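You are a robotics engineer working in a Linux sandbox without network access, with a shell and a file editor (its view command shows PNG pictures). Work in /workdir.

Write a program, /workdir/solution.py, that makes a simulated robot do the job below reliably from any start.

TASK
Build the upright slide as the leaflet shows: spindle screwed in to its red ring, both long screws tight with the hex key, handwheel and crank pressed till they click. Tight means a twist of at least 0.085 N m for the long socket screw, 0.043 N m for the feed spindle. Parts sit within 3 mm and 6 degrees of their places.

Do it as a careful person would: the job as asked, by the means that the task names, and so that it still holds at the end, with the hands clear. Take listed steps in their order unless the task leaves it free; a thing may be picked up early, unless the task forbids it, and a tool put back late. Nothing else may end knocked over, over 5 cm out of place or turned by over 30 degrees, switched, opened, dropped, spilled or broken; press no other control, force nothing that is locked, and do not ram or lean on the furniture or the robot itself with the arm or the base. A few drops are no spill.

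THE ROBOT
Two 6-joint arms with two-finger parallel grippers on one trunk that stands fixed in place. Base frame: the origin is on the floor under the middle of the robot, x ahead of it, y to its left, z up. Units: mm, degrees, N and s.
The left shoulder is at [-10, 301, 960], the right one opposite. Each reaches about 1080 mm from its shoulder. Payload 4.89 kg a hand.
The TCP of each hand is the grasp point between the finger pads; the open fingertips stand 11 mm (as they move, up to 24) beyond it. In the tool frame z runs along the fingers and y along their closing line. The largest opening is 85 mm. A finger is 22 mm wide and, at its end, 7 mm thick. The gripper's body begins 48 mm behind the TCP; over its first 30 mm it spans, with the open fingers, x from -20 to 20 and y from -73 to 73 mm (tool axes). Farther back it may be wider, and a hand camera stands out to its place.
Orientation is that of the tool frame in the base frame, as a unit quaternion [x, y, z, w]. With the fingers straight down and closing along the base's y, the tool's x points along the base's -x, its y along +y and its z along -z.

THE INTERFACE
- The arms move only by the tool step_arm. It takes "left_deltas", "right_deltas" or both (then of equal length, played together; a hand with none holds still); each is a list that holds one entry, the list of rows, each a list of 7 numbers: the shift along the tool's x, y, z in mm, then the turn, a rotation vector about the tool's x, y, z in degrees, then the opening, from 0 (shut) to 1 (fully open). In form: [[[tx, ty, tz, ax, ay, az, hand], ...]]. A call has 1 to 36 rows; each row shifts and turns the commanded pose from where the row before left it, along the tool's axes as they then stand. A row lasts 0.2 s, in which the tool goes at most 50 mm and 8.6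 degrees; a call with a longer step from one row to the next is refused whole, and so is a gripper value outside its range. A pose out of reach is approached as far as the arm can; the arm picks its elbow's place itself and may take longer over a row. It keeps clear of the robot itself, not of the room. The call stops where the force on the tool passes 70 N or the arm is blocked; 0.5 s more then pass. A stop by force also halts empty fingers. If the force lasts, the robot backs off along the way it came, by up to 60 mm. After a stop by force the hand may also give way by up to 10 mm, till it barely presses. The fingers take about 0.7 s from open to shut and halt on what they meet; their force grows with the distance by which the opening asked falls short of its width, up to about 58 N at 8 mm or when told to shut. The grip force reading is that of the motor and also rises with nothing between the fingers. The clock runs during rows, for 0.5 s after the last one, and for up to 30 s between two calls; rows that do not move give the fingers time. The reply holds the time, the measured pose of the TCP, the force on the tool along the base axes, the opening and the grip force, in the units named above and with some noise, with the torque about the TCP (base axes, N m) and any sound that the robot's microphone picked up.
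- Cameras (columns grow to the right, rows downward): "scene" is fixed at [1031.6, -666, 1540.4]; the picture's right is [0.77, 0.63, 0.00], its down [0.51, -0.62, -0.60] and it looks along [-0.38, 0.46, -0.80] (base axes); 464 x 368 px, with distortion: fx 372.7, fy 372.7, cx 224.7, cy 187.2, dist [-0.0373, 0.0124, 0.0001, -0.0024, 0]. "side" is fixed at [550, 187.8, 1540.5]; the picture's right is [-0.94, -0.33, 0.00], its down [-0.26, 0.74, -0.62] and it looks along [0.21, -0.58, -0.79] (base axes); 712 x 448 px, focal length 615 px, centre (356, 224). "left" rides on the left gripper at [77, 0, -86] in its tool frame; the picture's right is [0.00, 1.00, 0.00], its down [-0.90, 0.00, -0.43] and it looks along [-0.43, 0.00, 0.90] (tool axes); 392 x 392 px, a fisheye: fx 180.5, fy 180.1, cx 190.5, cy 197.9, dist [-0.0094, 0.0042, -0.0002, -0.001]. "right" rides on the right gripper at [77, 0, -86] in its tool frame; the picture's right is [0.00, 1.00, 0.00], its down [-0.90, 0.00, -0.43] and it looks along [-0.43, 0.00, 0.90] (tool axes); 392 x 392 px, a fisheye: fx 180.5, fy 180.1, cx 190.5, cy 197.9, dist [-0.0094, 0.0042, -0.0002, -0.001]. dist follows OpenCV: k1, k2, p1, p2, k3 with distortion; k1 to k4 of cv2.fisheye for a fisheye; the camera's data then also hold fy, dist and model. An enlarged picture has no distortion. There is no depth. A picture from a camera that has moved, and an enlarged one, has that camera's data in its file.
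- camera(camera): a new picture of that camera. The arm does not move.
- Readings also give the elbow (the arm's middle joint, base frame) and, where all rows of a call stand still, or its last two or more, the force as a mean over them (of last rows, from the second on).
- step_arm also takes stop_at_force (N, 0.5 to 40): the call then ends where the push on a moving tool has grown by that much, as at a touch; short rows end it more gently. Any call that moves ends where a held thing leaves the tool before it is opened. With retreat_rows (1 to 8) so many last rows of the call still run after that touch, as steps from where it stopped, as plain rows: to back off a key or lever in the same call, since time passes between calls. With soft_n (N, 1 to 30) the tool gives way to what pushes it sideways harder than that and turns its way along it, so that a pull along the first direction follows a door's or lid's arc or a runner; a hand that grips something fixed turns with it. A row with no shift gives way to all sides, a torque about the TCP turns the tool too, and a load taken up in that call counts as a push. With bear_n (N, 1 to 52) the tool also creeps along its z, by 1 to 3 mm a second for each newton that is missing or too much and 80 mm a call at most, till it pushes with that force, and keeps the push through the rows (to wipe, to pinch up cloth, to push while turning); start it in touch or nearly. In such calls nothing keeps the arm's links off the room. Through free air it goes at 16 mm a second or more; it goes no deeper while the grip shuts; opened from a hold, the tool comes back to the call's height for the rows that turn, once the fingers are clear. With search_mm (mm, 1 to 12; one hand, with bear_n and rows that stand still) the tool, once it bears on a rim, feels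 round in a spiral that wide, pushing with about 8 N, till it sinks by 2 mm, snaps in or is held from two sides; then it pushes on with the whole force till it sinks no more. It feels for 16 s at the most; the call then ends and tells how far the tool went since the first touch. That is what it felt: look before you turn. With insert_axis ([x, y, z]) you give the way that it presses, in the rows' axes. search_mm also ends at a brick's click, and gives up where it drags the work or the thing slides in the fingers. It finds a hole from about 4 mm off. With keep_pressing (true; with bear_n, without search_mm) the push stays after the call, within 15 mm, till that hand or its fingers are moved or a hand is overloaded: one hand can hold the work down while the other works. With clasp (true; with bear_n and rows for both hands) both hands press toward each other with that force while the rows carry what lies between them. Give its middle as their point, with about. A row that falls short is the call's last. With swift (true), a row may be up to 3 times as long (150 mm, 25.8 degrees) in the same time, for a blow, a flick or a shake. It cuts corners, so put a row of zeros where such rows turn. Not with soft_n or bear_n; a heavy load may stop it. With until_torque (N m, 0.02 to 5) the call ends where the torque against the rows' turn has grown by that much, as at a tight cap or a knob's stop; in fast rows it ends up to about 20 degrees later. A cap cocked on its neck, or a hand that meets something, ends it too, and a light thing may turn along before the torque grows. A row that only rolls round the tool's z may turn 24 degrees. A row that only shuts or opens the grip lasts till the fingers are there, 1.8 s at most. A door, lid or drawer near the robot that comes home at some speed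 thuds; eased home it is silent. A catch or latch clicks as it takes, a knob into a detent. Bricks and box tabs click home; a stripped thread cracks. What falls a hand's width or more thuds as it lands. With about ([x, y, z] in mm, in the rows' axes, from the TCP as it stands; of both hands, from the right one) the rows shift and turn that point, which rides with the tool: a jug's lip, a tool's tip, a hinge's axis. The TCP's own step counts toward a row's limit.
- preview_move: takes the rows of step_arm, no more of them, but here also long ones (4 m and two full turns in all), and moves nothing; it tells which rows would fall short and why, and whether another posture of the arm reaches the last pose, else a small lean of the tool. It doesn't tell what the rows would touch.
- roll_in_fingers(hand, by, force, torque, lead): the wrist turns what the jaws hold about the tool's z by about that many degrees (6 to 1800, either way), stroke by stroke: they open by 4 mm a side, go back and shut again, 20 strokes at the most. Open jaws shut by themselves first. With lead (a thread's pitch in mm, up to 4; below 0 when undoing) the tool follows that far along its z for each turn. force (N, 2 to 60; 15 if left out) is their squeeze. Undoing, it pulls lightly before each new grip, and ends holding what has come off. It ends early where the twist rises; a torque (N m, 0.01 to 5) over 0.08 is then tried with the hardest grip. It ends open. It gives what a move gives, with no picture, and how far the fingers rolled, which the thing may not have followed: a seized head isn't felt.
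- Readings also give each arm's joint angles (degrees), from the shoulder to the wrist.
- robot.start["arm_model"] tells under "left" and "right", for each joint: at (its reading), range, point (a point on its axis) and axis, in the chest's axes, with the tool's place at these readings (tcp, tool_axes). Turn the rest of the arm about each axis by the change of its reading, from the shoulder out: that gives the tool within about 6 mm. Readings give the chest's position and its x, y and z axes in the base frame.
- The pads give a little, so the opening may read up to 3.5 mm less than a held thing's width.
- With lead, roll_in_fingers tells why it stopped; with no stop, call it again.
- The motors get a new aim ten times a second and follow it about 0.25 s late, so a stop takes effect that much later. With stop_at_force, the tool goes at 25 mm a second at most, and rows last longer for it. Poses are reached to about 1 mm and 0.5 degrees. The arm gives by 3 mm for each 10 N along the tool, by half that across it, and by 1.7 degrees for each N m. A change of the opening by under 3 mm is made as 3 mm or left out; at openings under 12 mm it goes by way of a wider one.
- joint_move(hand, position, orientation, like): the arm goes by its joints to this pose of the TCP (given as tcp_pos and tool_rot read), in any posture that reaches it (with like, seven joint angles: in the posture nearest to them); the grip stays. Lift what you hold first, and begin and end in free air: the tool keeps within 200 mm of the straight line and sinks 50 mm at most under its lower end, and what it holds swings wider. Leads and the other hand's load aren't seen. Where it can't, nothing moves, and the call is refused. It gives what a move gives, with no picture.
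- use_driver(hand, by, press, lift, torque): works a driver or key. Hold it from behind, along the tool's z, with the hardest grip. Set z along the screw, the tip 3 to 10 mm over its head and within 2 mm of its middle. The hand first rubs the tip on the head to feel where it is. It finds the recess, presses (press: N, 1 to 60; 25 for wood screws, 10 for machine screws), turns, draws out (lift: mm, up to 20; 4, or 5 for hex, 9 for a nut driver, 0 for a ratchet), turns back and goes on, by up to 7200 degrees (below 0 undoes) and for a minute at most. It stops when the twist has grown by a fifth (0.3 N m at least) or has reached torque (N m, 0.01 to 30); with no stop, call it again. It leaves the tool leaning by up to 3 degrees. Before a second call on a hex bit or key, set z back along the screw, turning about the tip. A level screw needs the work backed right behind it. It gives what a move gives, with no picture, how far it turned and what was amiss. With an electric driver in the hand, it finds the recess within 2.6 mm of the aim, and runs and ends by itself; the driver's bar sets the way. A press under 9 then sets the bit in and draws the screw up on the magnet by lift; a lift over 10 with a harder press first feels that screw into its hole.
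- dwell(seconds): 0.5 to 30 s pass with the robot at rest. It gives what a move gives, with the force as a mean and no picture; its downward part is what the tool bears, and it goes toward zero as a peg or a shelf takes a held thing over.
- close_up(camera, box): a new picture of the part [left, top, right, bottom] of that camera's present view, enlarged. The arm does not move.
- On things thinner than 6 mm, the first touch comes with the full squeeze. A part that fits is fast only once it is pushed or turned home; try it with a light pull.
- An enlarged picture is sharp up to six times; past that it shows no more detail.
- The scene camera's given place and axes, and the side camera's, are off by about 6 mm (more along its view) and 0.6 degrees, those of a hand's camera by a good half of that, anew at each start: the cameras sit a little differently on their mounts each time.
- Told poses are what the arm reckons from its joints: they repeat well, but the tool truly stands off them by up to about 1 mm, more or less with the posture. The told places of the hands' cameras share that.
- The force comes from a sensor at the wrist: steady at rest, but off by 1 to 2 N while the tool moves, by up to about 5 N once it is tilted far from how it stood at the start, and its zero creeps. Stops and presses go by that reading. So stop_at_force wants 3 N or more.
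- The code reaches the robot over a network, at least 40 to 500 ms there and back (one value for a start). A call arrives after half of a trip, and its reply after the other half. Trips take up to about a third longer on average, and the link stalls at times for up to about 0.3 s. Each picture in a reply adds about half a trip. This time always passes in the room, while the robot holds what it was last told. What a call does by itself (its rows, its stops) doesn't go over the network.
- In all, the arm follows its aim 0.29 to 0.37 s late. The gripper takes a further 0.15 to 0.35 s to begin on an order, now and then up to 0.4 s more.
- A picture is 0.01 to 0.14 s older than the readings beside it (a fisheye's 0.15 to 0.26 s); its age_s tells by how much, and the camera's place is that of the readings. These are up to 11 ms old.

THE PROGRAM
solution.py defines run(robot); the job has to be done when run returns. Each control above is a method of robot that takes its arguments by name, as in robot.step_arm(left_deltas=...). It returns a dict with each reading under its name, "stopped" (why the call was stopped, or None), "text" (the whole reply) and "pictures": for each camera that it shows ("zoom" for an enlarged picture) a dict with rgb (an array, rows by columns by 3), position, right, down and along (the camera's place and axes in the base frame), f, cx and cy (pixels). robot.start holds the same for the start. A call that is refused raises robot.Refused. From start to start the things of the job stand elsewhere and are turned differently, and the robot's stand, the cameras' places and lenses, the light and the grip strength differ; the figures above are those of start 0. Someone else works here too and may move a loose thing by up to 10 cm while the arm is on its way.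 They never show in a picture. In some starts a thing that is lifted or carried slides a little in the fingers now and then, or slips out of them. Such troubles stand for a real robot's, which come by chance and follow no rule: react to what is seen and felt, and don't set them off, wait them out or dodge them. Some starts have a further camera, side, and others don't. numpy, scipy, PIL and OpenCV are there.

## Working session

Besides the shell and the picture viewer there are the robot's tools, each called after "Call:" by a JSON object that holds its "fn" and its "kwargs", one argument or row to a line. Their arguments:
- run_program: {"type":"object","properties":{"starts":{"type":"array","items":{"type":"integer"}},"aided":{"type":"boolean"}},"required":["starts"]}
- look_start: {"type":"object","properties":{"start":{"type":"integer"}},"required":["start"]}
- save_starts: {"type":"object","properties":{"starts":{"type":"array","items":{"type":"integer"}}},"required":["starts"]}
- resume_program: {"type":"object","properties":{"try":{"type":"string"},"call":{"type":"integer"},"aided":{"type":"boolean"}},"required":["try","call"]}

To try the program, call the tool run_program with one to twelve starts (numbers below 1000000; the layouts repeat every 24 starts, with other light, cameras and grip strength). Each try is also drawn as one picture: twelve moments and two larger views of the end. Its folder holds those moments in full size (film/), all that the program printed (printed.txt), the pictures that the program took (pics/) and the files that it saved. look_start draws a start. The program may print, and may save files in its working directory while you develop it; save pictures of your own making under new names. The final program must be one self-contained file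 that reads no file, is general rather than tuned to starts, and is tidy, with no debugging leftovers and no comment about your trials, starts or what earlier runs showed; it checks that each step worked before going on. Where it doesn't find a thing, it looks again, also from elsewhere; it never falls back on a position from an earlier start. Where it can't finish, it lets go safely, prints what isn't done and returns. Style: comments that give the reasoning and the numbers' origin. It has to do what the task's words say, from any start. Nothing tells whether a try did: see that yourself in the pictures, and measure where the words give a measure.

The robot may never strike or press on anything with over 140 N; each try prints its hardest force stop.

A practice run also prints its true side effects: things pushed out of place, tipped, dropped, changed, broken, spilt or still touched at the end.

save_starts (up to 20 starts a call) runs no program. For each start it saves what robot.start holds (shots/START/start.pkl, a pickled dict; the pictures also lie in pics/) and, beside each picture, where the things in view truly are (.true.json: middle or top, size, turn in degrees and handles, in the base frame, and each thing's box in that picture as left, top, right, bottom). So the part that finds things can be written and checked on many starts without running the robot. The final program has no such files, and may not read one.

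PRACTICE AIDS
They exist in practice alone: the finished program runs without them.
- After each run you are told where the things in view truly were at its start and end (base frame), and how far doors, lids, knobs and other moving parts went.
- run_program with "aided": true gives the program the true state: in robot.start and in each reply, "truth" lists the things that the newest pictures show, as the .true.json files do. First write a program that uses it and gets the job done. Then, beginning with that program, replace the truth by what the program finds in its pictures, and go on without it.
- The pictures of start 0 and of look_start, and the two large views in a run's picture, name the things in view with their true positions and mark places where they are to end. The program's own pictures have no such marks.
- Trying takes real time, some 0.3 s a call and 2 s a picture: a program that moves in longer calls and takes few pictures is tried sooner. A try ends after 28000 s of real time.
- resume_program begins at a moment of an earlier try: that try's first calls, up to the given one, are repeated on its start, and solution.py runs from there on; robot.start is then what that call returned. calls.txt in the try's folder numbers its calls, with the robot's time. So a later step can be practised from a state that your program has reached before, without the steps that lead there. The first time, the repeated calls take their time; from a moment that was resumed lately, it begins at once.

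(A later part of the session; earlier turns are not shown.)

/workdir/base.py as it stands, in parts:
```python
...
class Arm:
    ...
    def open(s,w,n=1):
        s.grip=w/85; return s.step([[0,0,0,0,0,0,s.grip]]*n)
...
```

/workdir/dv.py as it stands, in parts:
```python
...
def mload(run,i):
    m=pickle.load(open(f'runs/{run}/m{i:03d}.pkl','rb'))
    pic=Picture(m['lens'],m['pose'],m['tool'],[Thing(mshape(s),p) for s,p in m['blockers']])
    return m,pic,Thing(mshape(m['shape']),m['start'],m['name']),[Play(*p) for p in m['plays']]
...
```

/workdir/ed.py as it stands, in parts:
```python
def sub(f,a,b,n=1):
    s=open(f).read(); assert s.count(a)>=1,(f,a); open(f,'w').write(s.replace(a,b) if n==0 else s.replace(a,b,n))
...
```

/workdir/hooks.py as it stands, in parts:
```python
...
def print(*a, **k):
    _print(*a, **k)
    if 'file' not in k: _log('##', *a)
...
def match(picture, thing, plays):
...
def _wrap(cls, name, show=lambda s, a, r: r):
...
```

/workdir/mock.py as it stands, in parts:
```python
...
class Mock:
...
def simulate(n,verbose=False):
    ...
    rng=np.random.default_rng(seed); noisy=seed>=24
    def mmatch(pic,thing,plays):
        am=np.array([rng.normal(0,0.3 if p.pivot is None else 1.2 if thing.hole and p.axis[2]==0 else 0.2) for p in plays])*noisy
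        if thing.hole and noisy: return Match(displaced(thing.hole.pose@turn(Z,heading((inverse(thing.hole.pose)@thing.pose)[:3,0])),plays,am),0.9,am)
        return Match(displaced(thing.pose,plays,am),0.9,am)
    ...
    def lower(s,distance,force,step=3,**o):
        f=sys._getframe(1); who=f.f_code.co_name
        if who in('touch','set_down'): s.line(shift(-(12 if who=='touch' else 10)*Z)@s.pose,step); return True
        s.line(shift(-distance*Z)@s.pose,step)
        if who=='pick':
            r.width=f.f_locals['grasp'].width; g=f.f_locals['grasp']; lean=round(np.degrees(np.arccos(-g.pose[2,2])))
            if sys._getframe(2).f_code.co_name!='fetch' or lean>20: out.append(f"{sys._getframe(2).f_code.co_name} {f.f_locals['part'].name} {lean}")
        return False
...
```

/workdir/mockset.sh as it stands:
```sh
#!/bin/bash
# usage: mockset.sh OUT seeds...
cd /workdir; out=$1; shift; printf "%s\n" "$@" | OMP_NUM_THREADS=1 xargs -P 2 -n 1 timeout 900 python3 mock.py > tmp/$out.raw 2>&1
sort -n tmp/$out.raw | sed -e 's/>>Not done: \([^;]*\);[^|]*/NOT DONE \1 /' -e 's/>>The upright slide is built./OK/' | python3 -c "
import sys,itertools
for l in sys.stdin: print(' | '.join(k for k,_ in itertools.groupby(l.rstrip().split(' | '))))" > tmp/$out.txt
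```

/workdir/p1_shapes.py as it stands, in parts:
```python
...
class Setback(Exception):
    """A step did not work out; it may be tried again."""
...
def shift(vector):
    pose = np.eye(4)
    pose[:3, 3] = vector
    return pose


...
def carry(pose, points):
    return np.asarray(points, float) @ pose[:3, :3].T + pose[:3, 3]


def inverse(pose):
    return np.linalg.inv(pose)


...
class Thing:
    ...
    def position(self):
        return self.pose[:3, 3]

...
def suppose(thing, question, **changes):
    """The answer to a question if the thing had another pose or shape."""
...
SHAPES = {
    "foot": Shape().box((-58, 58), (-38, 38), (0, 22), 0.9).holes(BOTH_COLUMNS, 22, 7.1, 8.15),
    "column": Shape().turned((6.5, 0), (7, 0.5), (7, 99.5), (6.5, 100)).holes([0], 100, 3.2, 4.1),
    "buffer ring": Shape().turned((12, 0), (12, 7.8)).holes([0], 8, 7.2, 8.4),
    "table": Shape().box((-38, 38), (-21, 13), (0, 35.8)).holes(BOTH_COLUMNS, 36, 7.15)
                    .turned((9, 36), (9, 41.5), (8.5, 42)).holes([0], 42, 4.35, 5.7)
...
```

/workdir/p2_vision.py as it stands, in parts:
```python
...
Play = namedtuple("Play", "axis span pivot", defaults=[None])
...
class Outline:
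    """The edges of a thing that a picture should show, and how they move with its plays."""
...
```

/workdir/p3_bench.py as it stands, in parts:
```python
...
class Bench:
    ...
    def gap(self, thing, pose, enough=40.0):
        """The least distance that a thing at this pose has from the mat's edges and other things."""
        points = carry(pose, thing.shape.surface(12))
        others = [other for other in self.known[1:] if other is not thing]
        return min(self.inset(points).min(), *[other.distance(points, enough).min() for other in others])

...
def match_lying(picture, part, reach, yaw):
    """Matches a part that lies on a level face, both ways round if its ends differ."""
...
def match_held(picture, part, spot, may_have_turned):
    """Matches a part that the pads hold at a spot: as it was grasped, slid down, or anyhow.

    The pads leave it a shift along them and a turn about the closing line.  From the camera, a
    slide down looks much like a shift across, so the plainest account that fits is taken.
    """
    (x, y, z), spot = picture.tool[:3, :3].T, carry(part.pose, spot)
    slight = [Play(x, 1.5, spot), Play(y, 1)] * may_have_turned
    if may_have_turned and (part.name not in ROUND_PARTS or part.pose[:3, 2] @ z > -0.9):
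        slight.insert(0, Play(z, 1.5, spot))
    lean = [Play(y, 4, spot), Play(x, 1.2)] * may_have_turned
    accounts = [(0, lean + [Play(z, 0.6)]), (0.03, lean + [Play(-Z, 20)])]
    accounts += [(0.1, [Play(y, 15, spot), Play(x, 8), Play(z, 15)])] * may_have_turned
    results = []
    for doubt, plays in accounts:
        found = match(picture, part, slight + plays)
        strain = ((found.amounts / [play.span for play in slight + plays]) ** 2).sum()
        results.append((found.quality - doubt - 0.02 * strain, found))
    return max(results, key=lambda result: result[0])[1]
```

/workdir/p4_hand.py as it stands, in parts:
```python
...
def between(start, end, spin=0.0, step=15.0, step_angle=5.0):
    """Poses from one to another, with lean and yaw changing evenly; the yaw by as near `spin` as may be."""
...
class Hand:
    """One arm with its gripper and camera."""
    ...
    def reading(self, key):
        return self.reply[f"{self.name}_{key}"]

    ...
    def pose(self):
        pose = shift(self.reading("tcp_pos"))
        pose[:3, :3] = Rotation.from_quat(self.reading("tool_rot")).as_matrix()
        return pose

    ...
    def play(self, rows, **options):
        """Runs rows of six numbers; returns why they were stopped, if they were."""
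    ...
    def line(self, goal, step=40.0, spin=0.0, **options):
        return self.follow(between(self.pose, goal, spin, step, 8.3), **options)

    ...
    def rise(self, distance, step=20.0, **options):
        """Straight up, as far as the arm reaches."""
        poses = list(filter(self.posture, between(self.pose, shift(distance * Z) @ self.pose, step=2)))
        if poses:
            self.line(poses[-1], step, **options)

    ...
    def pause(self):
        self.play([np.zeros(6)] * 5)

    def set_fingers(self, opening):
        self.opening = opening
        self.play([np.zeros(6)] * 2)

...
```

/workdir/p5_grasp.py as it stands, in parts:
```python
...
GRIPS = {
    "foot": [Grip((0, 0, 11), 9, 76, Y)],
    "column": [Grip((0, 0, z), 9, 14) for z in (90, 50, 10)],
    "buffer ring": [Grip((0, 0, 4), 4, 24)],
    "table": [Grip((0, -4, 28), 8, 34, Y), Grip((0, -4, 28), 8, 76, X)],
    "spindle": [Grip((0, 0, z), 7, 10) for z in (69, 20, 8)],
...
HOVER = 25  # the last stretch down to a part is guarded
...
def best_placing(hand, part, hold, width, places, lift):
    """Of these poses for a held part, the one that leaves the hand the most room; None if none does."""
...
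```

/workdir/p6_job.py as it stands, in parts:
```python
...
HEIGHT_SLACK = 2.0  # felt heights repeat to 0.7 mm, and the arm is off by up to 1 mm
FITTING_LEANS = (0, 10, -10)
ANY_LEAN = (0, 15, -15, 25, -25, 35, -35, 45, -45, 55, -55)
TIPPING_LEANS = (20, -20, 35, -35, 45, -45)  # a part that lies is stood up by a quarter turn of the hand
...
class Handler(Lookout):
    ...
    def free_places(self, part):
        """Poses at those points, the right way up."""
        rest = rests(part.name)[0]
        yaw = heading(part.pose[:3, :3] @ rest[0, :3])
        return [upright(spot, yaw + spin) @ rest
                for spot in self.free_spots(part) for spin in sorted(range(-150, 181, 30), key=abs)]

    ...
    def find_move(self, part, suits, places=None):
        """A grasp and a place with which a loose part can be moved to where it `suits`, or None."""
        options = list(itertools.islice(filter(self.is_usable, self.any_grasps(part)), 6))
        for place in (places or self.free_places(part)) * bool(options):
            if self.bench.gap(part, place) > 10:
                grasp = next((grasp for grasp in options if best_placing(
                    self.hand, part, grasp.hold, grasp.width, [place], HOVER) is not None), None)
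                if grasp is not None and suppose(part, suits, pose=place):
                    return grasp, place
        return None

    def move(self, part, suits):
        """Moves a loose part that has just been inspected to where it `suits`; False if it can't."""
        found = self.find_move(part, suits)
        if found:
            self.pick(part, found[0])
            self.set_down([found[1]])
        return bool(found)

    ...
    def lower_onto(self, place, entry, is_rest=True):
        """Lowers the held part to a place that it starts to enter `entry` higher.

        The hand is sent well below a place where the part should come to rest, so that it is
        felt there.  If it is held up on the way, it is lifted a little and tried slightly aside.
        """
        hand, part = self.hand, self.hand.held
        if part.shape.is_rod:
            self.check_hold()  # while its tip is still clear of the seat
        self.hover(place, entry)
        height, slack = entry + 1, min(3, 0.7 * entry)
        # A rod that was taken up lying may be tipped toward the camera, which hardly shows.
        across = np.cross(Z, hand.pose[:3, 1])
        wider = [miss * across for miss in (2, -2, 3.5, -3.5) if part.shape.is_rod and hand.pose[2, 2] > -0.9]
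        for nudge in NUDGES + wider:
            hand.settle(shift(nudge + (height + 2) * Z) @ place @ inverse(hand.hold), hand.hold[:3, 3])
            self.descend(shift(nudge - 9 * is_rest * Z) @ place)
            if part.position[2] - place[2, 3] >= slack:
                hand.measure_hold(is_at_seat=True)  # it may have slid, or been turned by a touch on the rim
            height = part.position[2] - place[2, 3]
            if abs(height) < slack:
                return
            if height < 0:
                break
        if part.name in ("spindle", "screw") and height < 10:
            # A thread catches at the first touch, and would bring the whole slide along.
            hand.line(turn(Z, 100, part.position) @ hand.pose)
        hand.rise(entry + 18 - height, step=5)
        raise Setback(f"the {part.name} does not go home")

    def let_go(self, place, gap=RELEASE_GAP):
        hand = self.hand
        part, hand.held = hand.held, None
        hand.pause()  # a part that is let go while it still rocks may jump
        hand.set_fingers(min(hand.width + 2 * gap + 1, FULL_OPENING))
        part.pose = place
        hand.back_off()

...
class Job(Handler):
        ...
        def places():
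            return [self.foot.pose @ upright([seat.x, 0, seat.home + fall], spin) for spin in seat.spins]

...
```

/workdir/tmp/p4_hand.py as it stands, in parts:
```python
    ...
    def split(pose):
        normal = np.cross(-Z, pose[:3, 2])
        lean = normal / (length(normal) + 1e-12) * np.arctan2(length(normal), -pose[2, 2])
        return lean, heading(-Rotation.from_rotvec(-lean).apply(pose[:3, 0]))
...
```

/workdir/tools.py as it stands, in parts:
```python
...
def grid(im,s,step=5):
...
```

```bash
cd /workdir && cat dv.py | sed -n 1,60p; grep -h "match[0-9]* hold" runs/05[1456]_*/log.txt | awk '{for(i=1;i<=NF;i++) if($i=="hold"){print $(i+1)}}' | sort | uniq -c; python - <<'EOF'
import re,glob,numpy as np
for f in sorted(glob.glob('runs/05[1456]_*/log.txt')):
    for l in open(f):
        m=re.search(r'match(\d+) hold (.*?) q([\d.]+) \[(.*?)\]',l)
        if m:
            a=np.array(m[4].split(),float)
            if a[-1]<-0.9: print(f[5:-8],m[1],m[2],m[3],a)
EOF
```

```text
"""offline helpers: exec the parts, overlays"""
import sys, time, os
import tools
from tools import load, corr, hstack, vstack, gam, save, truth, rackframe, glob, json, pickle, Image
for f in ('p1_shapes.py','p2_vision.py','p3_bench.py','p4_hand.py','p5_grasp.py','p6_job.py'):
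    if os.path.exists(f): exec(compile(open(f).read(),f,'exec'))
def overlay(pic,shape,pose,scale=1.5,g=0.7,text=None,crop=False):
    o=Outline(pic,shape,pose,[Play(X,1)],np.zeros(1))
    im=cv2.resize(gam(np.asarray(pic.lens['rgb']),g),None,fx=scale,fy=scale,interpolation=cv2.INTER_CUBIC)
    if len(o.points):
        px,n,_=o.at(np.zeros(1)); st=pic.edge_strength(px,n,1)
        q=(px+0.5)*scale-0.5
        for p,s in zip(q,st):
            cv2.circle(im,tuple(np.round(p).astype(int)),0 if scale<2.5 else 1,(255,255,0) if s>0.25 else (255,0,255),-1)
        if crop:
            lo=np.maximum(q.min(0)-25,0).astype(int); hi=(q.max(0)+25).astype(int); im=im[lo[1]:hi[1],lo[0]:hi[0]].copy()
    if text: cv2.putText(im,text,(3,12),0,0.42,(255,255,255))
    return im
def tile(ims,cols): return vstack([hstack(ims[i:i+cols]) for i in range(0,len(ims),cols)])
def mshape(v):
    s=Shape(); s.__dict__.update(v); s.circles=[(*c,0)[:3] for c in s.circles]; return s
def mload(run,i):
    m=pickle.load(open(f'runs/{run}/m{i:03d}.pkl','rb'))
    pic=Picture(m['lens'],m['pose'],m['tool'],[Thing(mshape(s),p) for s,p in m['blockers']])
    return m,pic,Thing(mshape(m['shape']),m['start'],m['name']),[Play(*p) for p in m['plays']]
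def overlay(pic,thing,scale=1.5,g=0.7,text=None,crop=False):
    o=Outline(pic,thing,[Play(X,1)],np.zeros(1))
    im=cv2.resize(gam(np.asarray(pic.lens['rgb']),g),None,fx=scale,fy=scale,interpolation=cv2.INTER_CUBIC)
    if len(o.points):
        px,n,_=o.at(np.zeros(1)); st=pic.edge_strength(px,n,1); q=(px+0.5)*scale-0.5
        for p,s in zip(q,st): cv2.circle(im,tuple(np.round(p).astype(int)),0 if scale<2.5 else 1,(255,255,0) if s>0.25 else (255,0,255),-1)
        if crop:
            lo=np.maximum(q.min(0)-25,0).astype(int); hi=(q.max(0)+25).astype(int); im=im[lo[1]:hi[1],lo[0]:hi[0]].copy()
    if text: cv2.putText(im,text,(3,12),0,0.42,(255,255,255))
    return im
np.set_printoptions(precision=2,suppress=True,linewidth=200)
    105 buffer
     53 collar
     96 column
     66 crank
     16 foot
     47 handwheel
     61 head
    186 key
    101 screw
     51 spindle
     55 table
     52 thrust
051_start217 17 buffer ring 0.93 [-0.02  0.01 -0.95 -0.12 -3.21]
051_start217 18 buffer ring 0.95 [-0.    0.05 -0.99 -0.11 -3.44]
051_start218 21 buffer ring 0.93 [-0.01  0.    1.86 -0.28 -1.1 ]
054_start232 37 spindle 0.90 [-0.35 -0.12  0.07  0.01 -1.22]
054_start237 4 foot 0.96 [ 0.31  0.03 -0.23  0.37 -0.67 -1.32]
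055_start243 25 buffer ring 0.95 [-0.05  0.12 -0.54 -0.23 -1.07]
055_start248 100 collar 0.89 [-0.14 -0.04 -0.55 -0.05 -2.45]
055_start248 101 collar 0.90 [-0.11 -0.07 -0.69 -0.05 -2.55]
055_start260 48 head plate 0.92 [-0.05  0.02  0.02  0.27 -0.21 -0.95]
055_start285 4 foot 0.96 [ 0.14  0.09  0.17  0.69 -0.53 -1.45]
055_start285 24 buffer ring 0.93 [ 0.02  0.15  2.09 -0.25 -1.02]
056_start264 17 buffer ring 0.88 [-0.    0.08 -0.36 -0.14 -1.95]
056_start264 21 buffer ring 0.91 [ 0.    0.1  -0.47 -0.14 -1.76]
056_start264 46 screw 0.92 [-0.22 -0.09 -0.23 -0.12 -1.45]
056_start269 31 spindle 0.86 [-0.26  0.2   1.04  0.07 -1.61]
056_start269 87 spindle 0.74 [ 0.39  0.19  5.89 -1.22 -5.8 ]
056_start269 97 spindle 0.77 [ 0.08  0.1   5.14  1.34 -8.92]
056_start280 21 buffer ring 0.78 [-0.05 -0.05 -0.05 -0.18 -2.19]
056_start280 22 buffer ring 0.80 [-0.02 -0.05 -0.04 -0.22 -2.17]
```

```bash
cd /workdir && for x in "055_start248 100" "051_start217 17" "056_start264 46" "054_start232 37" "055_start260 48" "056_start280 21"; do set -- $x; echo == $x; n=$(grep -n "match$2 hold" runs/$1/log.txt | cut -d: -f1); sed -n "$((n-9)),$((n+14))p" runs/$1/log.txt | grep -v "look tilt\|settle" | cut -c1-200; done
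```

```text
== 055_start248 100
[1404.6|643]   match97 find_again collar q0.94 [-0.19  0.02] [ 919.22 -328.1   741.14] 
[1414.9|648]     step_arm {'stop_at_force': 6} [918.9, -327.9, 765.9] F [0.1, -0.7, -0.1] T [0.11, 0.03, -0.01] w 40.1 
[1418.0|650] pick ('collar', '[ 919.22 -328.1   765.75] z[-0.  0. -1.] yaw 160', 40, 'w', 24.9, 'hold', '[ 0.38  0.   24.76] z[-0.  0. -1.] yaw 160') cpu 0.0
[1424.9|653]   match98 find_again foot q0.98 [ 0.02  0.03 -0.2 ] [ 783.77 -338.22  741.14] 
[1428.1|655]   match99 aim face q0.73 [0.58 0.19] [ 784.35 -338.04  887.14] 
[1430.5|657]   match100 hold collar q0.89 [-0.14 -0.04 -0.55 -0.05 -2.45] [ 784.28 -338.71  907.49] 
[1430.5|657] measure_hold (True, '[ 0.28 -0.04 22.31] z[ 0.01 -0.   -1.  ] yaw 160') cpu 0.6
[1432.9|659]   match101 hold collar q0.90 [-0.11 -0.07 -0.69 -0.05 -2.55] [ 784.02 -337.24  905.5 ] 
[1432.9|659] measure_hold (True, '[ 0.27 -0.05 22.2 ] z[ 0.01 -0.   -1.  ] yaw 160') cpu 0.7
[1443.7|664]     step_arm {'stop_at_force': 8, 'soft_n': 3} [784.9, -337.8, 895.6] F [-0.1, -0.2, -0.2] T [0.04, 0.01, -0.01] w 24.9 
[1446.1|665]     step_arm {'stop_at_force': 8, 'soft_n': 3} [784.8, -337.9, 888.3] F [0.0, -0.2, 1.1] T [0.02, 0.05, -0.01] w 24.9 stopped in row 10 (right hand): the force on the tool changed by as m
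[1446.1|665] lower_onto ('miss', array([0.04, 0.22, 0.96])) cpu 1.4
[1450.8|668] attempt ('=======', 'fit', [('collar', 0)], True) cpu 2.8
[1456.1|672]   match102 find_again handwheel q0.93 [-0.15 -0.12] [ 890.49 -214.84  741.14] 
[1456.1|672]   match103 inspect handwheel q0.99 [0.41] [ 890.49 -214.84  741.14] 
[1465.4|677]     step_arm {'stop_at_force': 6} [890.0, -215.0, 763.5] F [-0.2, -0.1, 0.3] T [0.01, 0.0, -0.01] w 68.8 
[1468.9|679] pick ('handwheel', '[ 890.49 -214.84  762.89] z[ 0. -0. -1.] yaw -30', 68, 'w', 54.0, 'hold', '[-0.42  0.   22.26] z[-0.  0. -1.] yaw 153') cpu 0.0
== 051_start217 17
[ 195.9|104]   match14 find_again buffer ring q0.97 [-0.07 -0.37] [ 806.32 -153.51  740.64] 
[ 206.3|109]     step_arm {'stop_at_force': 6} [806.5, -153.1, 764.7] F [-0.1, 0.1, 0.8] T [0.0, -0.03, 0.0] w 37.5 
[ 209.4|111] pick ('buffer ring', '[ 806.32 -153.51  764.58] z[ 0. -0. -1.] yaw -60', 38, 'w', 23.2, 'hold', '[-0.22 -0.   24.06] z[-0.  0. -1.] yaw -60') cpu 0.0
[ 214.8|114]   match15 find_again foot q0.99 [-0.01  0.36  0.24] [ 873.74 -285.56  740.64] 
[ 217.0|116]   match16 aim face q0.92 [ 0.55 -0.78] [ 861.13 -266.27  852.64] 
[ 219.5|118]   match17 hold buffer ring q0.93 [-0.02  0.01 -0.95 -0.12 -3.21] [ 861.23 -266.07  874.35] 
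[ 219.5|118] measure_hold (True, '[-0.42  0.03 20.85] z[ 0.01  0.   -1.  ] yaw -60') cpu 0.7
[ 222.0|120]   match18 hold buffer ring q0.95 [-0.    0.05 -0.99 -0.11 -3.44] [ 861.35 -266.25  870.97] 
[ 222.0|120] measure_hold (True, '[-0.35  0.05 20.63] z[ 0.02  0.   -1.  ] yaw -60') cpu 0.8
[ 228.4|122]     step_arm {'stop_at_force': 8, 'soft_n': 3} [860.9, -265.9, 853.6] F [-0.5, 0.0, 1.2] T [0.0, -0.08, 0.02] w 22.8 
[ 232.2|123]     step_arm {'stop_at_force': 8, 'soft_n': 3} [860.7, -265.9, 830.6] F [-0.6, -0.5, 0.7] T [0.09, -0.09, 0.01] w 22.8 
[ 235.9|124]     step_arm {'stop_at_force': 8, 'soft_n': 3} [861.6, -266.2, 808.4] F [0.2, 0.1, 1.0] T [-0.02, 0.01, 0.02] w 22.8 
[ 235.9|124] lower_onto ('miss', array([0.49, 0.12, 1.13])) cpu 1.5
[ 244.2|130] attempt ('=======', 'fit', [('buffer ring', -24.0)], True) cpu 3.1
[ 247.3|132]   match19 find_again buffer ring q0.96 [-0.6  -0.64] [ 669.77 -340.61  740.64] 
[ 256.2|137]     step_arm {'stop_at_force': 6} [670.1, -340.6, 765.1] F [0.2, -0.2, 0.8] T [0.03, 0.02, 0.01] w 38.0 
== 056_start264 46
[ 671.2|282]   match43 inspect screw q0.89 [0.11 2.02] [ 682.31 -122.31  745.04] 
[ 679.8|286]     step_arm {'stop_at_force': 6} [687.7, -123.1, 883.3] F [0.5, -0.1, 0.7] T [0.01, 0.06, -0.01] w 23.7 
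[ 683.5|288] pick ('screw', '[ 687.15 -122.58  882.1 ] z[-0.04  0.   -1.  ] yaw 30', 24, 'w', 9.7, 'hold', '[ -0.62   0.   138.07] z[ 0.01  0.   -1.  ] yaw -60') cpu 0.0
[ 689.8|291]   match44 find_again foot q0.98 [ 0.   -0.03  0.14] [ 836.08 -301.37  741.03] 
[ 693.1|293]   match45 aim face q0.84 [-0.47  0.12] [ 848.47 -280.99  865.03] 
[ 693.1|294]   match46 hold screw q0.92 [-0.22 -0.09 -0.23 -0.12 -1.45] [ 918.27 -243.46  776.39] 
[ 693.1|294] measure_hold (True, '[ -1.23   0.39 136.61] z[ 0.01 -0.   -1.  ] yaw -60') cpu 0.5
[ 699.6|298]   match47 seat screw q0.92 [0.04] [ 848.75 -280.62  883.15] 
[ 699.6|298] measure_hold (True, '[ -1.23   0.39 136.65] z[ 0.01 -0.   -1.  ] yaw -60') cpu 0.2
[ 707.3|301]     step_arm {'stop_at_force': 8, 'soft_n': 3} [848.6, -281.4, 978.7] F [0.5, -0.1, 0.1] T [-0.02, 0.06, 0.0] w 9.7 
[ 711.2|302]     step_arm {'stop_at_force': 8, 'soft_n': 3} [848.2, -281.4, 953.6] F [0.7, 0.2, -0.2] T [-0.03, 0.11, 0.0] w 9.7 
[ 715.2|303]     step_arm {'stop_at_force': 8, 'soft_n': 3} [848.1, -281.9, 929.8] F [0.9, -0.1, 0.4] T [-0.02, 0.12, -0.01] w 9.7 
[ 719.1|304]     step_arm {'stop_at_force': 8, 'soft_n': 3} [848.7, -281.4, 906.0] F [0.7, 0.1, -0.2] T [-0.01, 0.07, 0.01] w 9.7 
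[ 722.5|305]     step_arm {'stop_at_force': 8, 'soft_n': 3} [848.6, -280.7, 890.2] F [1.0, 0.1, 0.3] T [0.01, 0.13, 0.02] w 9.7 stopped in row 14 (right hand): the force on the tool changed by as mu
[ 722.5|305] lower_onto ('miss', array([0.57, 0.8 , 0.52])) cpu 0.9
[ 727.0|308] attempt ('=======', 'fit', [('screw', -24.0)], True) cpu 2.4
[ 729.7|310]   match48 inspect screw q0.92 [-0.04  1.91] [ 718.34 -122.44  745.03] 
== 054_start232 37
[ 511.9|253]   match34 inspect spindle q0.84 [-0.03  0.16] [ 774.86 -189.9   745.02] 
[ 522.1|257]     step_arm {'stop_at_force': 6} [774.7, -189.8, 830.1] F [0.0, -0.8, 0.4] T [0.1, -0.01, 0.02] w 24.3 
[ 526.4|259] pick ('spindle', '[ 775.1  -189.85  830.17] z[-0. -0. -1.] yaw -110', 24, 'w', 10.0, 'hold', '[ 0.14 -0.   85.08] z[-0.  0. -1.] yaw 160') cpu 0.0
[ 532.0|262]   match35 find_again foot q0.95 [-0.08 -0.71 -0.66] [ 805.98 -362.29  741.02] 
[ 535.1|264]   match36 aim face q0.87 [0.95 0.04] [ 806.93 -362.25  813.02] 
[ 535.1|265]   match37 hold spindle q0.90 [-0.35 -0.12  0.07  0.01 -1.22] [ 876.79 -374.29  790.34] 
[ 535.1|265] measure_hold (True, '[ 0.22  0.3  83.86] z[-0. -0. -1.] yaw 160') cpu 0.5
[ 542.5|269]   match38 seat spindle q0.86 [-0.01] [ 806.88 -362.31  831.14] 
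[ 542.5|269] measure_hold (True, '[ 0.22  0.3  83.85] z[-0. -0. -1.] yaw 160') cpu 0.2
[ 547.4|271]     step_arm {'stop_at_force': 8, 'soft_n': 3} [807.2, -362.6, 896.1] F [-0.4, -0.4, 1.4] T [0.04, -0.09, 0.01] w 10.0 stopped in row 7 (right hand): the force on the tool changed by as m
[ 547.4|271] lower_onto ('miss', array([ 0.56, -0.55,  1.23])) cpu 0.8
[ 612.1|272]     roll_in_fingers {'by': 1800, 'force': 20, 'torque': 0.1, 'lead': 1.5} [807.6, -362.9, 891.0] F [-0.7, -0.5, 0.0] T [0.06, -0.08, 0.01] w 15.7  fingers rolled: 1050.0 strokes: 7
[ 676.1|273]     roll_in_fingers {'by': 1800, 'force': 20, 'torque': 0.1, 'lead': 1.5} [808.6, -363.3, 888.1] F [-1.1, -0.4, 0.6] T [0.05, -0.16, 0.0] w 15.7  fingers rolled: 900.0 strokes: 6
[ 718.9|274]     roll_in_fingers {'by': 1800, 'force': 20, 'torque': 0.1, 'lead': 1.5} [808.7, -363.5, 886.9] F [-1.0, -0.3, 0.0] T [0.04, -0.13, 0.0] w 15.7 the twist at the wrist rose to the torque 
[ 729.7|279]     step_arm {'stop_at_force': 5} [805.5, -362.2, 910.2] F [-0.8, 0.0, 1.2] T [-0.02, -0.08, 0.01] w 0.0 stopped in row 14 (right hand): the force on the tool changed by as mu
[ 729.7|279] touch 0.2820350729061829 cpu 0.0
[ 730.8|280] attempt ('=======', 'screw_in_spindle', [], True) cpu 2.3
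== 055_start260 48
[ 710.1|289]   match44 find_again head plate q0.91 [ 0.24  0.28 -0.26] [712.68 217.27 741.49] 
[ 724.1|295]     step_arm {'stop_at_force': 6} [712.9, 217.2, 765.4] F [0.5, -0.1, -0.4] T [0.02, 0.07, 0.02] w 46.1 
[ 727.2|297] pick ('head plate', '[712.68 217.27 765.57] z[-0.  0. -1.] yaw 145', 46, 'w', 32.0, 'hold', '[-0.15  0.   23.91] z[ 0.  0. -1.] yaw 0') cpu 0.0
[ 733.8|300]   match45 find_again foot q0.96 [-0.04  0.07  0.02] [776.58 395.88 741.49] 
[ 737.5|302]   match46 aim face q0.94 [0.24 0.26] [786.89 417.92 853.49] 
[ 737.5|302]   match47 aim face q0.88 [ 0.09 -0.86] [766.58 373.24 853.49] 
[ 743.0|306]   match48 hold head plate q0.92 [-0.05  0.02  0.02  0.27 -0.21 -0.95] [776.65 395.8  906.64] 
[ 743.0|306] measure_hold (True, '[-0.32  0.02 22.96] z[-0.  0. -1.] yaw 0') cpu 0.6
[ 749.9|308]     step_arm {'stop_at_force': 8, 'soft_n': 3} [776.7, 395.4, 887.7] F [0.4, 0.2, -1.2] T [-0.01, 0.05, 0.0] w 32.0 
[ 753.2|309]     step_arm {'stop_at_force': 8, 'soft_n': 3} [776.8, 395.5, 873.2] F [0.6, 0.6, 0.7] T [-0.08, 0.03, 0.02] w 32.0 stopped in row 14 (left hand): the force on the tool changed by as muc
[ 753.2|309] lower_onto ('miss', array([0.13, 0.31, 0.75])) cpu 0.7
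[ 758.4|312] attempt ('=======', 'fit', [('head plate', 0)], True) cpu 1.9
[ 762.9|315]   match49 inspect screw q0.91 [-1.24  1.55] [461.98 501.59 745.5 ] 
[ 772.0|319]     step_arm {'stop_at_force': 6} [465.1, 504.7, 882.7] F [0.7, 0.3, -0.5] T [-0.03, 0.1, 0.0] w 24.5 
[ 775.7|321] pick ('screw', '[465.68 504.56 882.57] z[-0.03 -0.02 -1.  ] yaw 65', 24, 'w', 9.7, 'hold', '[ -0.33   0.   137.37] z[ 0.  0. -1.] yaw -70') cpu 0.0
[ 782.5|324]   match50 find_again foot q0.98 [ 0.03  0.03 -0.02] [776.61 395.86 741.49] 
== 056_start280 21
[ 261.6|140]   match18 find_again buffer ring q1.00 [-0.48 -0.24] [880.22 -96.48 741.25] 
[ 273.2|146]     step_arm {'stop_at_force': 6} [880.2, -96.2, 764.8] F [-0.2, -0.1, 0.5] T [0.01, -0.02, 0.0] w 38.4 
[ 276.4|148] pick ('buffer ring', '[880.22 -96.48 765.19] z[ 0. -0. -1.] yaw -60', 38, 'w', 23.2, 'hold', '[-0.31  0.   23.65] z[ 0.  0. -1.] yaw -60') cpu 0.0
[ 282.2|151]   match19 find_again foot q0.99 [ 0.09 -0.16 -0.29] [ 806.74 -363.63  741.25] 
[ 284.6|153]   match20 aim face q0.86 [-0.09  0.  ] [ 789.28 -380.19  853.25] 
[ 287.2|155]   match21 hold buffer ring q0.78 [-0.05 -0.05 -0.05 -0.18 -2.19] [ 789.55 -380.49  873.54] 
[ 287.2|155] measure_hold (True, '[-0.49 -0.03 21.45] z[ 0.01  0.   -1.  ] yaw -60') cpu 0.8
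[ 289.8|157]   match22 hold buffer ring q0.80 [-0.02 -0.05 -0.04 -0.22 -2.17] [ 788.9  -379.75  871.52] 
[ 289.8|157] measure_hold (True, '[-0.53 -0.05 21.48] z[ 0.01  0.   -1.  ] yaw -60') cpu 0.8
[ 301.9|162]     step_arm {'stop_at_force': 8, 'soft_n': 3} [788.7, -380.1, 855.1] F [-0.3, -0.1, 0.5] T [0.01, -0.06, 0.01] w 22.8 
[ 305.7|163]     step_arm {'stop_at_force': 8, 'soft_n': 3} [789.1, -380.1, 833.3] F [0.3, -0.3, 0.5] T [0.04, 0.03, 0.01] w 22.8 
[ 309.5|164]     step_arm {'stop_at_force': 8, 'soft_n': 3} [788.5, -380.2, 810.3] F [0.0, -0.3, 0.3] T [0.04, -0.03, 0.02] w 22.8 
[ 309.5|164] lower_onto ('miss', array([-0.29, -0.07,  1.57])) cpu 1.7
[ 318.1|170] attempt ('=======', 'fit', [('buffer ring', 24.0)], True) cpu 3.2
[ 322.1|173]   match23 find_again table q0.97 [ 0.21 -0.03 -0.14] [ 662.76 -410.25  741.25] 
[ 322.1|173]   match24 find_again face q0.81 [0.68 8.06 0.52] [ 662.87 -410.24  741.25] 
```

```bash
cd /workdir && python - <<'EOF'
import re,glob,numpy as np,collections
D=collections.defaultdict(list)
for f in sorted(glob.glob('runs/0[45]*_*/log.txt')):
    if not re.search(r'/(043|051|054|055|056)_',f): continue
    part=None;n=0
    for l in open(f):
        m=re.search(r"pick \('(.*?)'.*'hold', '\[(.*?)\]",l)
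        if m: part=m[1]; rough=np.array(m[2].split(),float); n=0
        m=re.search(r"measure_hold \(True, '\[(.*?)\]",l)
        if m: hold=np.array(m[1].split(),float)
        if "'soft_n': 3" in l and 'stopped' in l: n+=1
        m=re.search(r"lower_onto \('miss', array\(\[(.*?)\]",l)
        if m:
            a=np.array(m[1].split(','),float); D[part].append((a[2],hold[2]-rough[2],n,f[5:-8])); n=0
for k,v in D.items():
    z=np.array([x[0] for x in v]); print(k,len(v),'z mean %.2f sd %.2f min %.2f max %.2f'%(z.mean(),z.std(),z.min(),z.max()),'multi',[(x[2],x[3]) for x in v if x[2]>1])
print(sorted((round(a,2),round(b,2)) for a,b,_,_ in D['spindle']))
EOF
```

```text
column 104 z mean 0.11 sd 0.22 min -0.52 max 1.16 multi []
buffer ring 103 z mean 1.48 sd 0.43 min -0.38 max 2.29 multi []
table 51 z mean 0.07 sd 0.23 min -0.36 max 0.77 multi []
spindle 50 z mean 0.21 sd 0.23 min -0.16 max 1.23 multi []
thrust ring 49 z mean -0.38 sd 0.28 min -1.63 max 0.47 multi [(3, '055_start252')]
head plate 49 z mean 0.12 sd 0.23 min -0.46 max 0.75 multi []
screw 98 z mean -0.48 sd 0.31 min -1.68 max 0.52 multi []
key 84 z mean -0.00 sd 0.30 min -0.68 max 1.39 multi []
collar 47 z mean 0.04 sd 0.20 min -0.25 max 0.96 multi [(3, '051_start220')]
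handwheel 47 z mean 0.24 sd 0.20 min -0.42 max 0.68 multi [(3, '051_start216'), (3, '056_start278')]
crank 46 z mean -0.48 sd 0.38 min -1.10 max 0.50 multi [(2, '054_start233')]
[(np.float64(-0.16), np.float64(0.06)), (np.float64(-0.13), np.float64(-0.07)), (np.float64(-0.1), np.float64(-0.01)), (np.float64(-0.07), np.float64(-0.03)), (np.float64(-0.05), np.float64(-0.16)), (np.float64(-0.04), np.float64(-0.05)), (np.float64(-0.04), np.float64(0.03)), (np.float64(-0.02), np.float64(0.03)), (np.float64(0.0), np.float64(0.1)), (np.float64(0.03), np.float64(-0.12)), (np.float64(0.04), np.float64(-0.04)), (np.float64(0.06), np.float64(-0.06)), (np.float64(0.07), np.float64(-0.17)), (np.float64(0.08), np.float64(-0.08)), (np.float64(0.08), np.float64(1.62)), (np.float64(0.1), np.float64(-0.2)), (np.float64(0.11), np.float64(-0.01)), (np.float64(0.13), np.float64(-0.02)), (np.float64(0.15), np.float64(-0.04)), (np.float64(0.15), np.float64(-0.04)), (np.float64(0.16), np.float64(-0.07)), (np.float64(0.17), np.float64(-0.07)), (np.float64(0.17), np.float64(1.43)), (np.float64(0.18), np.float64(-0.18)), (np.float64(0.19), np.float64(-0.09)), (np.float64(0.19), np.float64(-0.09)), (np.float64(0.2), np.float64(-0.1)), (np.float64(0.22), np.float64(-0.11)), (np.float64(0.25), np.float64(-0.16)), (np.float64(0.25), np.float64(-0.15)), (np.float64(0.26), np.float64(-0.16)), (np.float64(0.27), np.float64(-0.17)), (np.float64(0.27), np.float64(0.12)), (np.float64(0.28), np.float64(-0.18)), (np.float64(0.3), np.float64(-0.29)), (np.float64(0.3), np.float64(-0.1)), (np.float64(0.3), np.float64(0.0)), (np.float64(0.31), np.float64(-0.21)), (np.float64(0.33), np.float64(-0.23)), (np.float64(0.33), np.float64(-0.13)), (np.float64(0.34), np.float64(-0.04)), (np.float64(0.37), np.float64(-0.07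)), (np.float64(0.4), np.float64(0.01)), (np.float64(0.4), np.float64(1.01)), (np.float64(0.42), np.float64(-0.02)), (np.float64(0.43), np.float64(-0.03)), (np.float64(0.43), np.float64(-0.02)), (np.float64(0.55), np.float64(-0.45)), (np.float64(0.59), np.float64(-0.09)), (np.float64(1.23), np.float64(-1.23))]
```

```bash
cd /workdir && cat > d33.py <<'EOF'
from dv import *
for run,i in (('056_start269',31),('054_start232',37),('056_start264',46),('056_start269',43)):
    m,pic,part,_=mload(run,i); part.shape=SHAPES[part.name]
    spot=carry(part.pose,GRIPS[part.name][0].spot); x,y,z=pic.tool[:3,:3].T
    slight=[Play(x,1.5,spot),Play(y,1)]; lean=[Play(y,4,spot),Play(x,1.2)]
    for plays in (lean+[Play(z,0.6)],lean+[Play(-Z,20)],[Play(y,15,spot),Play(x,8),Play(z,15)]):
        f=match(pic,part,slight+plays); strain=((f.amounts/[p.span for p in slight+plays])**2).sum()
        print(run,i,'q%.3f'%f.quality,f.amounts,'strain %.2f'%strain,(inverse(pic.tool)@f.pose)[:3,3])
EOF
python d33.py
```

```text
056_start269 31 q0.836 [-0.27  0.21  1.35 -0.8  -0.18] strain 0.73 [ 1.79  0.54 85.12]
056_start269 31 q0.862 [-0.26  0.2   1.04  0.07 -1.61] strain 0.15 [ 2.29  0.51 83.7 ]
056_start269 31 q0.862 [-0.29  0.17  0.93  0.38 -2.01] strain 0.09 [ 2.47  0.52 83.3 ]
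054_start232 37 q0.878 [-0.32 -0.12  0.44 -0.73 -0.18] strain 0.54 [-0.07  0.27 84.89]
054_start232 37 q0.901 [-0.35 -0.12  0.07  0.01 -1.22] strain 0.07 [ 0.22  0.3  83.86]
054_start232 37 q0.873 [-0.27 -0.05  0.03  0.14 -1.38] strain 0.04 [ 0.31  0.28 83.7 ]
056_start264 46 q0.866 [-0.23 -0.09 -0.24 -0.53 -0.09] strain 0.25 [ -1.66   0.39 137.97]
056_start264 46 q0.917 [-0.22 -0.09 -0.23 -0.12 -1.45] strain 0.05 [ -1.23   0.39 136.61]
056_start264 46 q0.917 [-0.23 -0.09  0.1  -1.33  0.13] strain 0.06 [ -1.73   0.39 138.2 ]
056_start269 43 q0.692 [-0.3  -0.    1.73  0.31  0.02] strain 0.30 [ 3.36  0.36 85.31]
056_start269 43 q0.603 [-0.2   0.1   1.13  0.09  1.89] strain 0.12 [ 2.44  0.34 87.2 ]
056_start269 43 q0.600 [ 0.02  0.12  7.01 -0.53 -9.24] strain 0.62 [ 8.85  0.09 75.57]
```

```bash
cd /workdir && cat > e32.py <<'EOF'
from ed import *
sub('p2_vision.py','''    results = []
    for amounts in grid[peaks][np.argsort(-score[peaks])[:4]]:
        outline = Outline(picture, thing, plays, amounts)
        if len(outline.points) >= 20:
''','''    results = []
    for amounts in grid[peaks][np.argsort(-score[peaks])[:4]]:
        outline = Outline(picture, thing, plays, amounts)
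        # A place at which the thing is all but hidden would fit any edge that happens to lie there.
        if len(outline.points) >= max(20, len(pixels) / 2):
''')
sub('p3_bench.py','''        strain = ((found.amounts / [play.span for play in slight + plays]) ** 2).sum()
        results.append((found.quality - doubt - 0.02 * strain, found))
''','''        strain = ((found.amounts / [play.span for play in slight + plays]) ** 2).sum()
        # Closing pads may draw a flat part up, but a rod rises in them only if it is pushed.
        has_risen = may_have_turned and part.shape.is_rod and found.pose[2, 3] > part.position[2] + 0.7
        results.append((found.quality - doubt - 0.04 * has_risen - 0.02 * strain, found))
''')
sub('p4_hand.py','''    def set_fingers(self, opening):''','''    def weigh(self):
        """What the hand bears, give or take the sensor's zero."""
        self.pause()
        return -self.reading("ft_force")[2]

    def set_fingers(self, opening):''')
sub('p6_job.py','''        height, slack = entry + 1, min(3, 0.7 * entry)
''','''        idle = hand.weigh() if part.name in THREADED_PARTS else None
        height, slack = entry + 1, min(3, 0.7 * entry)
''')
between('p6_job.py','''            if abs(height) < slack:
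                return
''','''    def let_go(''','''            if -3 < height < slack or part.name in THREADED_PARTS and height < 10 and self.has_caught(idle):
                return
            if height < 0:
                break
        hand.rise(entry + 18 - height, step=5)
        raise Setback(f"the {part.name} does not go home")

    def has_caught(self, idle):
        """Whether a thread has taken hold: a small lift then brings the table (1.6 N) or more along."""
        hand = self.hand
        has_caught = hand.line(shift(4 * Z) @ hand.pose, 1, stop_at_force=4) or hand.weigh() > idle + 0.8
        if has_caught:
            hand.lower(8, force=4, step=1)
        return bool(has_caught)

''')
sub('p6_job.py','''FITTING_LEANS = (0, 10, -10)
''','''THREADED_PARTS = ("spindle", "screw")
FITTING_LEANS = (0, 10, -10)
''')
between('p6_job.py','''        for place in (places or self.free_places(part)) * bool(options):''','''    def move(self''','''        places = (places or self.free_places(part)) if options else []
        gaps = np.array([self.bench.gap(part, place) for place in places])
        # It takes a gap of 25 for a finger to get down between two parts, so such places come first.
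        for i in [*np.flatnonzero(gaps > 25), *np.flatnonzero((gaps > 10) & (gaps <= 25))]:
            grasp = next((grasp for grasp in options if best_placing(
                self.hand, part, grasp.hold, grasp.width, [places[i]], HOVER) is not None), None)
            if grasp is not None and suppose(part, suits, pose=places[i]):
                return grasp, places[i]
        return None

''')
EOF
python e32.py && cat >> hooks.py <<'EOF'
_wrap(Hand, 'weigh'); _wrap(Job, 'has_caught')
EOF
cat > hooks_thread.py <<'EOF'

# experiment: the threaded parts are believed to sit higher in the fingers than they do
_mh = Hand.measure_hold
def _mh2(s, is_at_seat=False):
    if s.held.name in THREADED_PARTS and getattr(s, '_off', None) is s.held: s.hold = shift(s._d * Z) @ s.hold
    r = _mh(s, is_at_seat)
    if s.held.name in THREADED_PARTS:
        s._off, s._d = s.held, (2.2 if s.held.name == 'spindle' else 4.5); s.hold = shift(-s._d * Z) @ s.hold; s.held.pose = s.pose @ s.hold
    return r
Hand.measure_hold = _mh2
EOF
cat build.sh; cat > d34.py <<'EOF'
from dv import *
for i in (97,):
    m,pic,part,pl=mload('056_start281',i); part.shape=SHAPES['crank']
    for r,y in ((10,8),(30,15)):
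        f=match_lying(pic,part,r,y); print(f.quality,f.pose[:3,3])
EOF
python d34.py; sed -i 's/def mmatch(pic,thing,plays):/def mmatch(pic,thing,plays):/' mock.py; ./mockset.sh q 17 41 65 5 && cat tmp/q.txt
```

```text
#!/bin/bash
cd /workdir; cat p1_shapes.py p2_vision.py p3_bench.py p4_hand.py p5_grasp.py p6_job.py "$@" > solution.py; python3 -m py_compile solution.py
0.8437809216201614 [ 818.76 -256.47  747.18]
0.8437318090005427 [ 818.76 -256.46  747.18]
5 | L5 | move crank 0 | OK | 452 calls 96 pics 1156s cpu 22
17 | L17 | move foot 0 | move crank 15 | OK | 475 calls 99 pics 1198s cpu 24
41 | L17 | move foot 0 | move crank 15 | OK | 475 calls 99 pics 1204s cpu 24
65 | L17 | move foot 0 | move head plate 15 | move crank 15 | OK | 493 calls 101 pics 1235s cpu 25
```

```bash
cd /workdir && ./build.sh hooks.py hooks_thread.py
```

```text
(no output)
```

Call:
{"fn": "run_program", "kwargs": {
  "starts": [269,281]
}}

```text
start 269: the program ran to its end; ended at 1374 s after 626 calls; force stops 0; side effects: none; picture: runs/057_start269/film.png
truly, at the start (base frame, mm): slide foot middle [794.0, -253.0, 751.0], turned 115.0 degrees; guide column middle [685.0, -140.0, 794.0], turned -90.0 degrees; red buffer ring middle [810.0, -459.0, 744.0], turned 175.0 degrees; guide column middle [730.0, -140.0, 794.0], turned -90.0 degrees; red buffer ring middle [620.0, -124.0, 744.0], turned 29.0 degrees; slide table middle [668.0, -273.0, 761.0], turned 82.0 degrees; thrust ring middle [954.0, -94.0, 743.0], turned -54.0 degrees; head plate middle [835.0, -380.0, 748.0], turned -70.0 degrees; graduated collar middle [902.0, -313.0, 746.0], turned -165.0 degrees; long socket screw middle [684.0, -72.0, 806.0], turned -90.0 degrees; long socket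 screw middle [720.0, -72.0, 806.0], turned -90.0 degrees; feed spindle middle [775.0, -140.0, 786.0], turned -90.0 degrees; slide handwheel middle [706.0, -402.0, 748.0], turned -31.0 degrees; crank handle middle [737.0, -13.0, 746.0], turned -87.0 degrees; stepped shaft middle [680.0, 40.0, 774.0], turned -90.0 degrees; blue hex key middle [776.0, -72.0, 797.0], turned -90.0 degrees
truly, at the end (base frame, mm): slide foot middle [793.0, -252.0, 751.0], turned 115.0 degrees; guide column middle [783.0, -231.0, 802.0], turned 134.0 degrees; red buffer ring middle [782.0, -231.0, 766.0], turned 168.0 degrees; guide column middle [803.0, -274.0, 802.0], turned -87.0 degrees; red buffer ring middle [803.0, -275.0, 766.0], turned 15.0 degrees; slide table middle [789.0, -254.0, 791.0], turned -65.0 degrees; thrust ring middle [792.0, -252.0, 848.0], turned -91.0 degrees; head plate middle [793.0, -253.0, 856.0], turned 115.0 degrees; graduated collar middle [793.0, -252.0, 870.0], turned -154.0 degrees; long socket screw middle [783.0, -231.0, 808.0], turned 11.0 degrees; long socket screw middle [804.0, -274.0, 808.0], turned 24.0 degrees; feed spindle middle [793.0, -252.0, 844.0], turned 159.0 degrees; slide handwheel middle [793.0, -252.0, 885.0], turned -65.0 degrees; crank handle middle [801.0, -270.0, 903.0], turned -154.0 degrees; blue hex key middle [776.0, -72.0, 797.0], turned -90.0 degrees; leaflet middle [1088.0, -356.0, 873.0], turned -83.0 degrees
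  setback: the column left the fingers
The upright slide is built.

start 281: the program ran to its end; ended at 1577 s after 705 calls; force stops 0; side effects: none; picture: runs/057_start281/film.png
truly, at the start (base frame, mm): slide foot middle [880.0, -166.0, 751.0], turned -82.0 degrees; guide column middle [685.0, -90.0, 794.0], turned -90.0 degrees; red buffer ring middle [652.0, -143.0, 744.0], turned -177.0 degrees; guide column middle [730.0, -90.0, 794.0], turned -90.0 degrees; red buffer ring middle [815.0, -442.0, 744.0], turned 157.0 degrees; slide table middle [765.0, -259.0, 761.0], turned -177.0 degrees; thrust ring middle [874.0, 16.0, 743.0], turned 156.0 degrees; head plate middle [653.0, -431.0, 748.0], turned -75.0 degrees; graduated collar middle [646.0, -260.0, 746.0], turned -167.0 degrees; long socket screw middle [684.0, -22.0, 806.0], turned -90.0 degrees; long socket screw middle [720.0, -22.0, 806.0], turned -90.0 degrees; feed spindle middle [775.0, -90.0, 786.0], turned -90.0 degrees; slide handwheel middle [750.0, -329.0, 748.0], turned 176.0 degrees; crank handle middle [837.0, -258.0, 746.0], turned 88.0 degrees; stepped shaft middle [680.0, 90.0, 774.0], turned -90.0 degrees; short shaft middle [715.0, 90.0, 767.0], turned -90.0 degrees
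truly, at the end (base frame, mm): slide foot middle [846.0, -181.0, 751.0], turned -80.0 degrees; guide column middle [842.0, -158.0, 802.0], turned 149.0 degrees; red buffer ring middle [850.0, -205.0, 766.0], turned -142.0 degrees; guide column middle [850.0, -205.0, 802.0], turned -96.0 degrees; red buffer ring middle [842.0, -157.0, 766.0], turned 165.0 degrees; slide table middle [842.0, -182.0, 791.0], turned -80.0 degrees; thrust ring middle [846.0, -181.0, 848.0], turned 0.0 degrees; head plate middle [846.0, -181.0, 856.0], turned -81.0 degrees; graduated collar middle [846.0, -181.0, 870.0], turned 143.0 degrees; long socket screw middle [842.0, -158.0, 808.0], turned -2.0 degrees; long socket screw middle [850.0, -205.0, 808.0], turned 137.0 degrees; feed spindle middle [846.0, -181.0, 844.0], turned 176.0 degrees; slide handwheel middle [846.0, -181.0, 885.0], turned -79.0 degrees; crank handle middle [850.0, -200.0, 903.0], turned 101.0 degrees; blue hex key middle [776.0, -21.0, 797.0], turned -90.0 degrees; leaflet middle [1049.0, -282.0, 873.0], turned -93.0 degrees
  setback: the fingers did not close on the thrust ring
  setback: the thrust ring is not where it was
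The upright slide is built.
```

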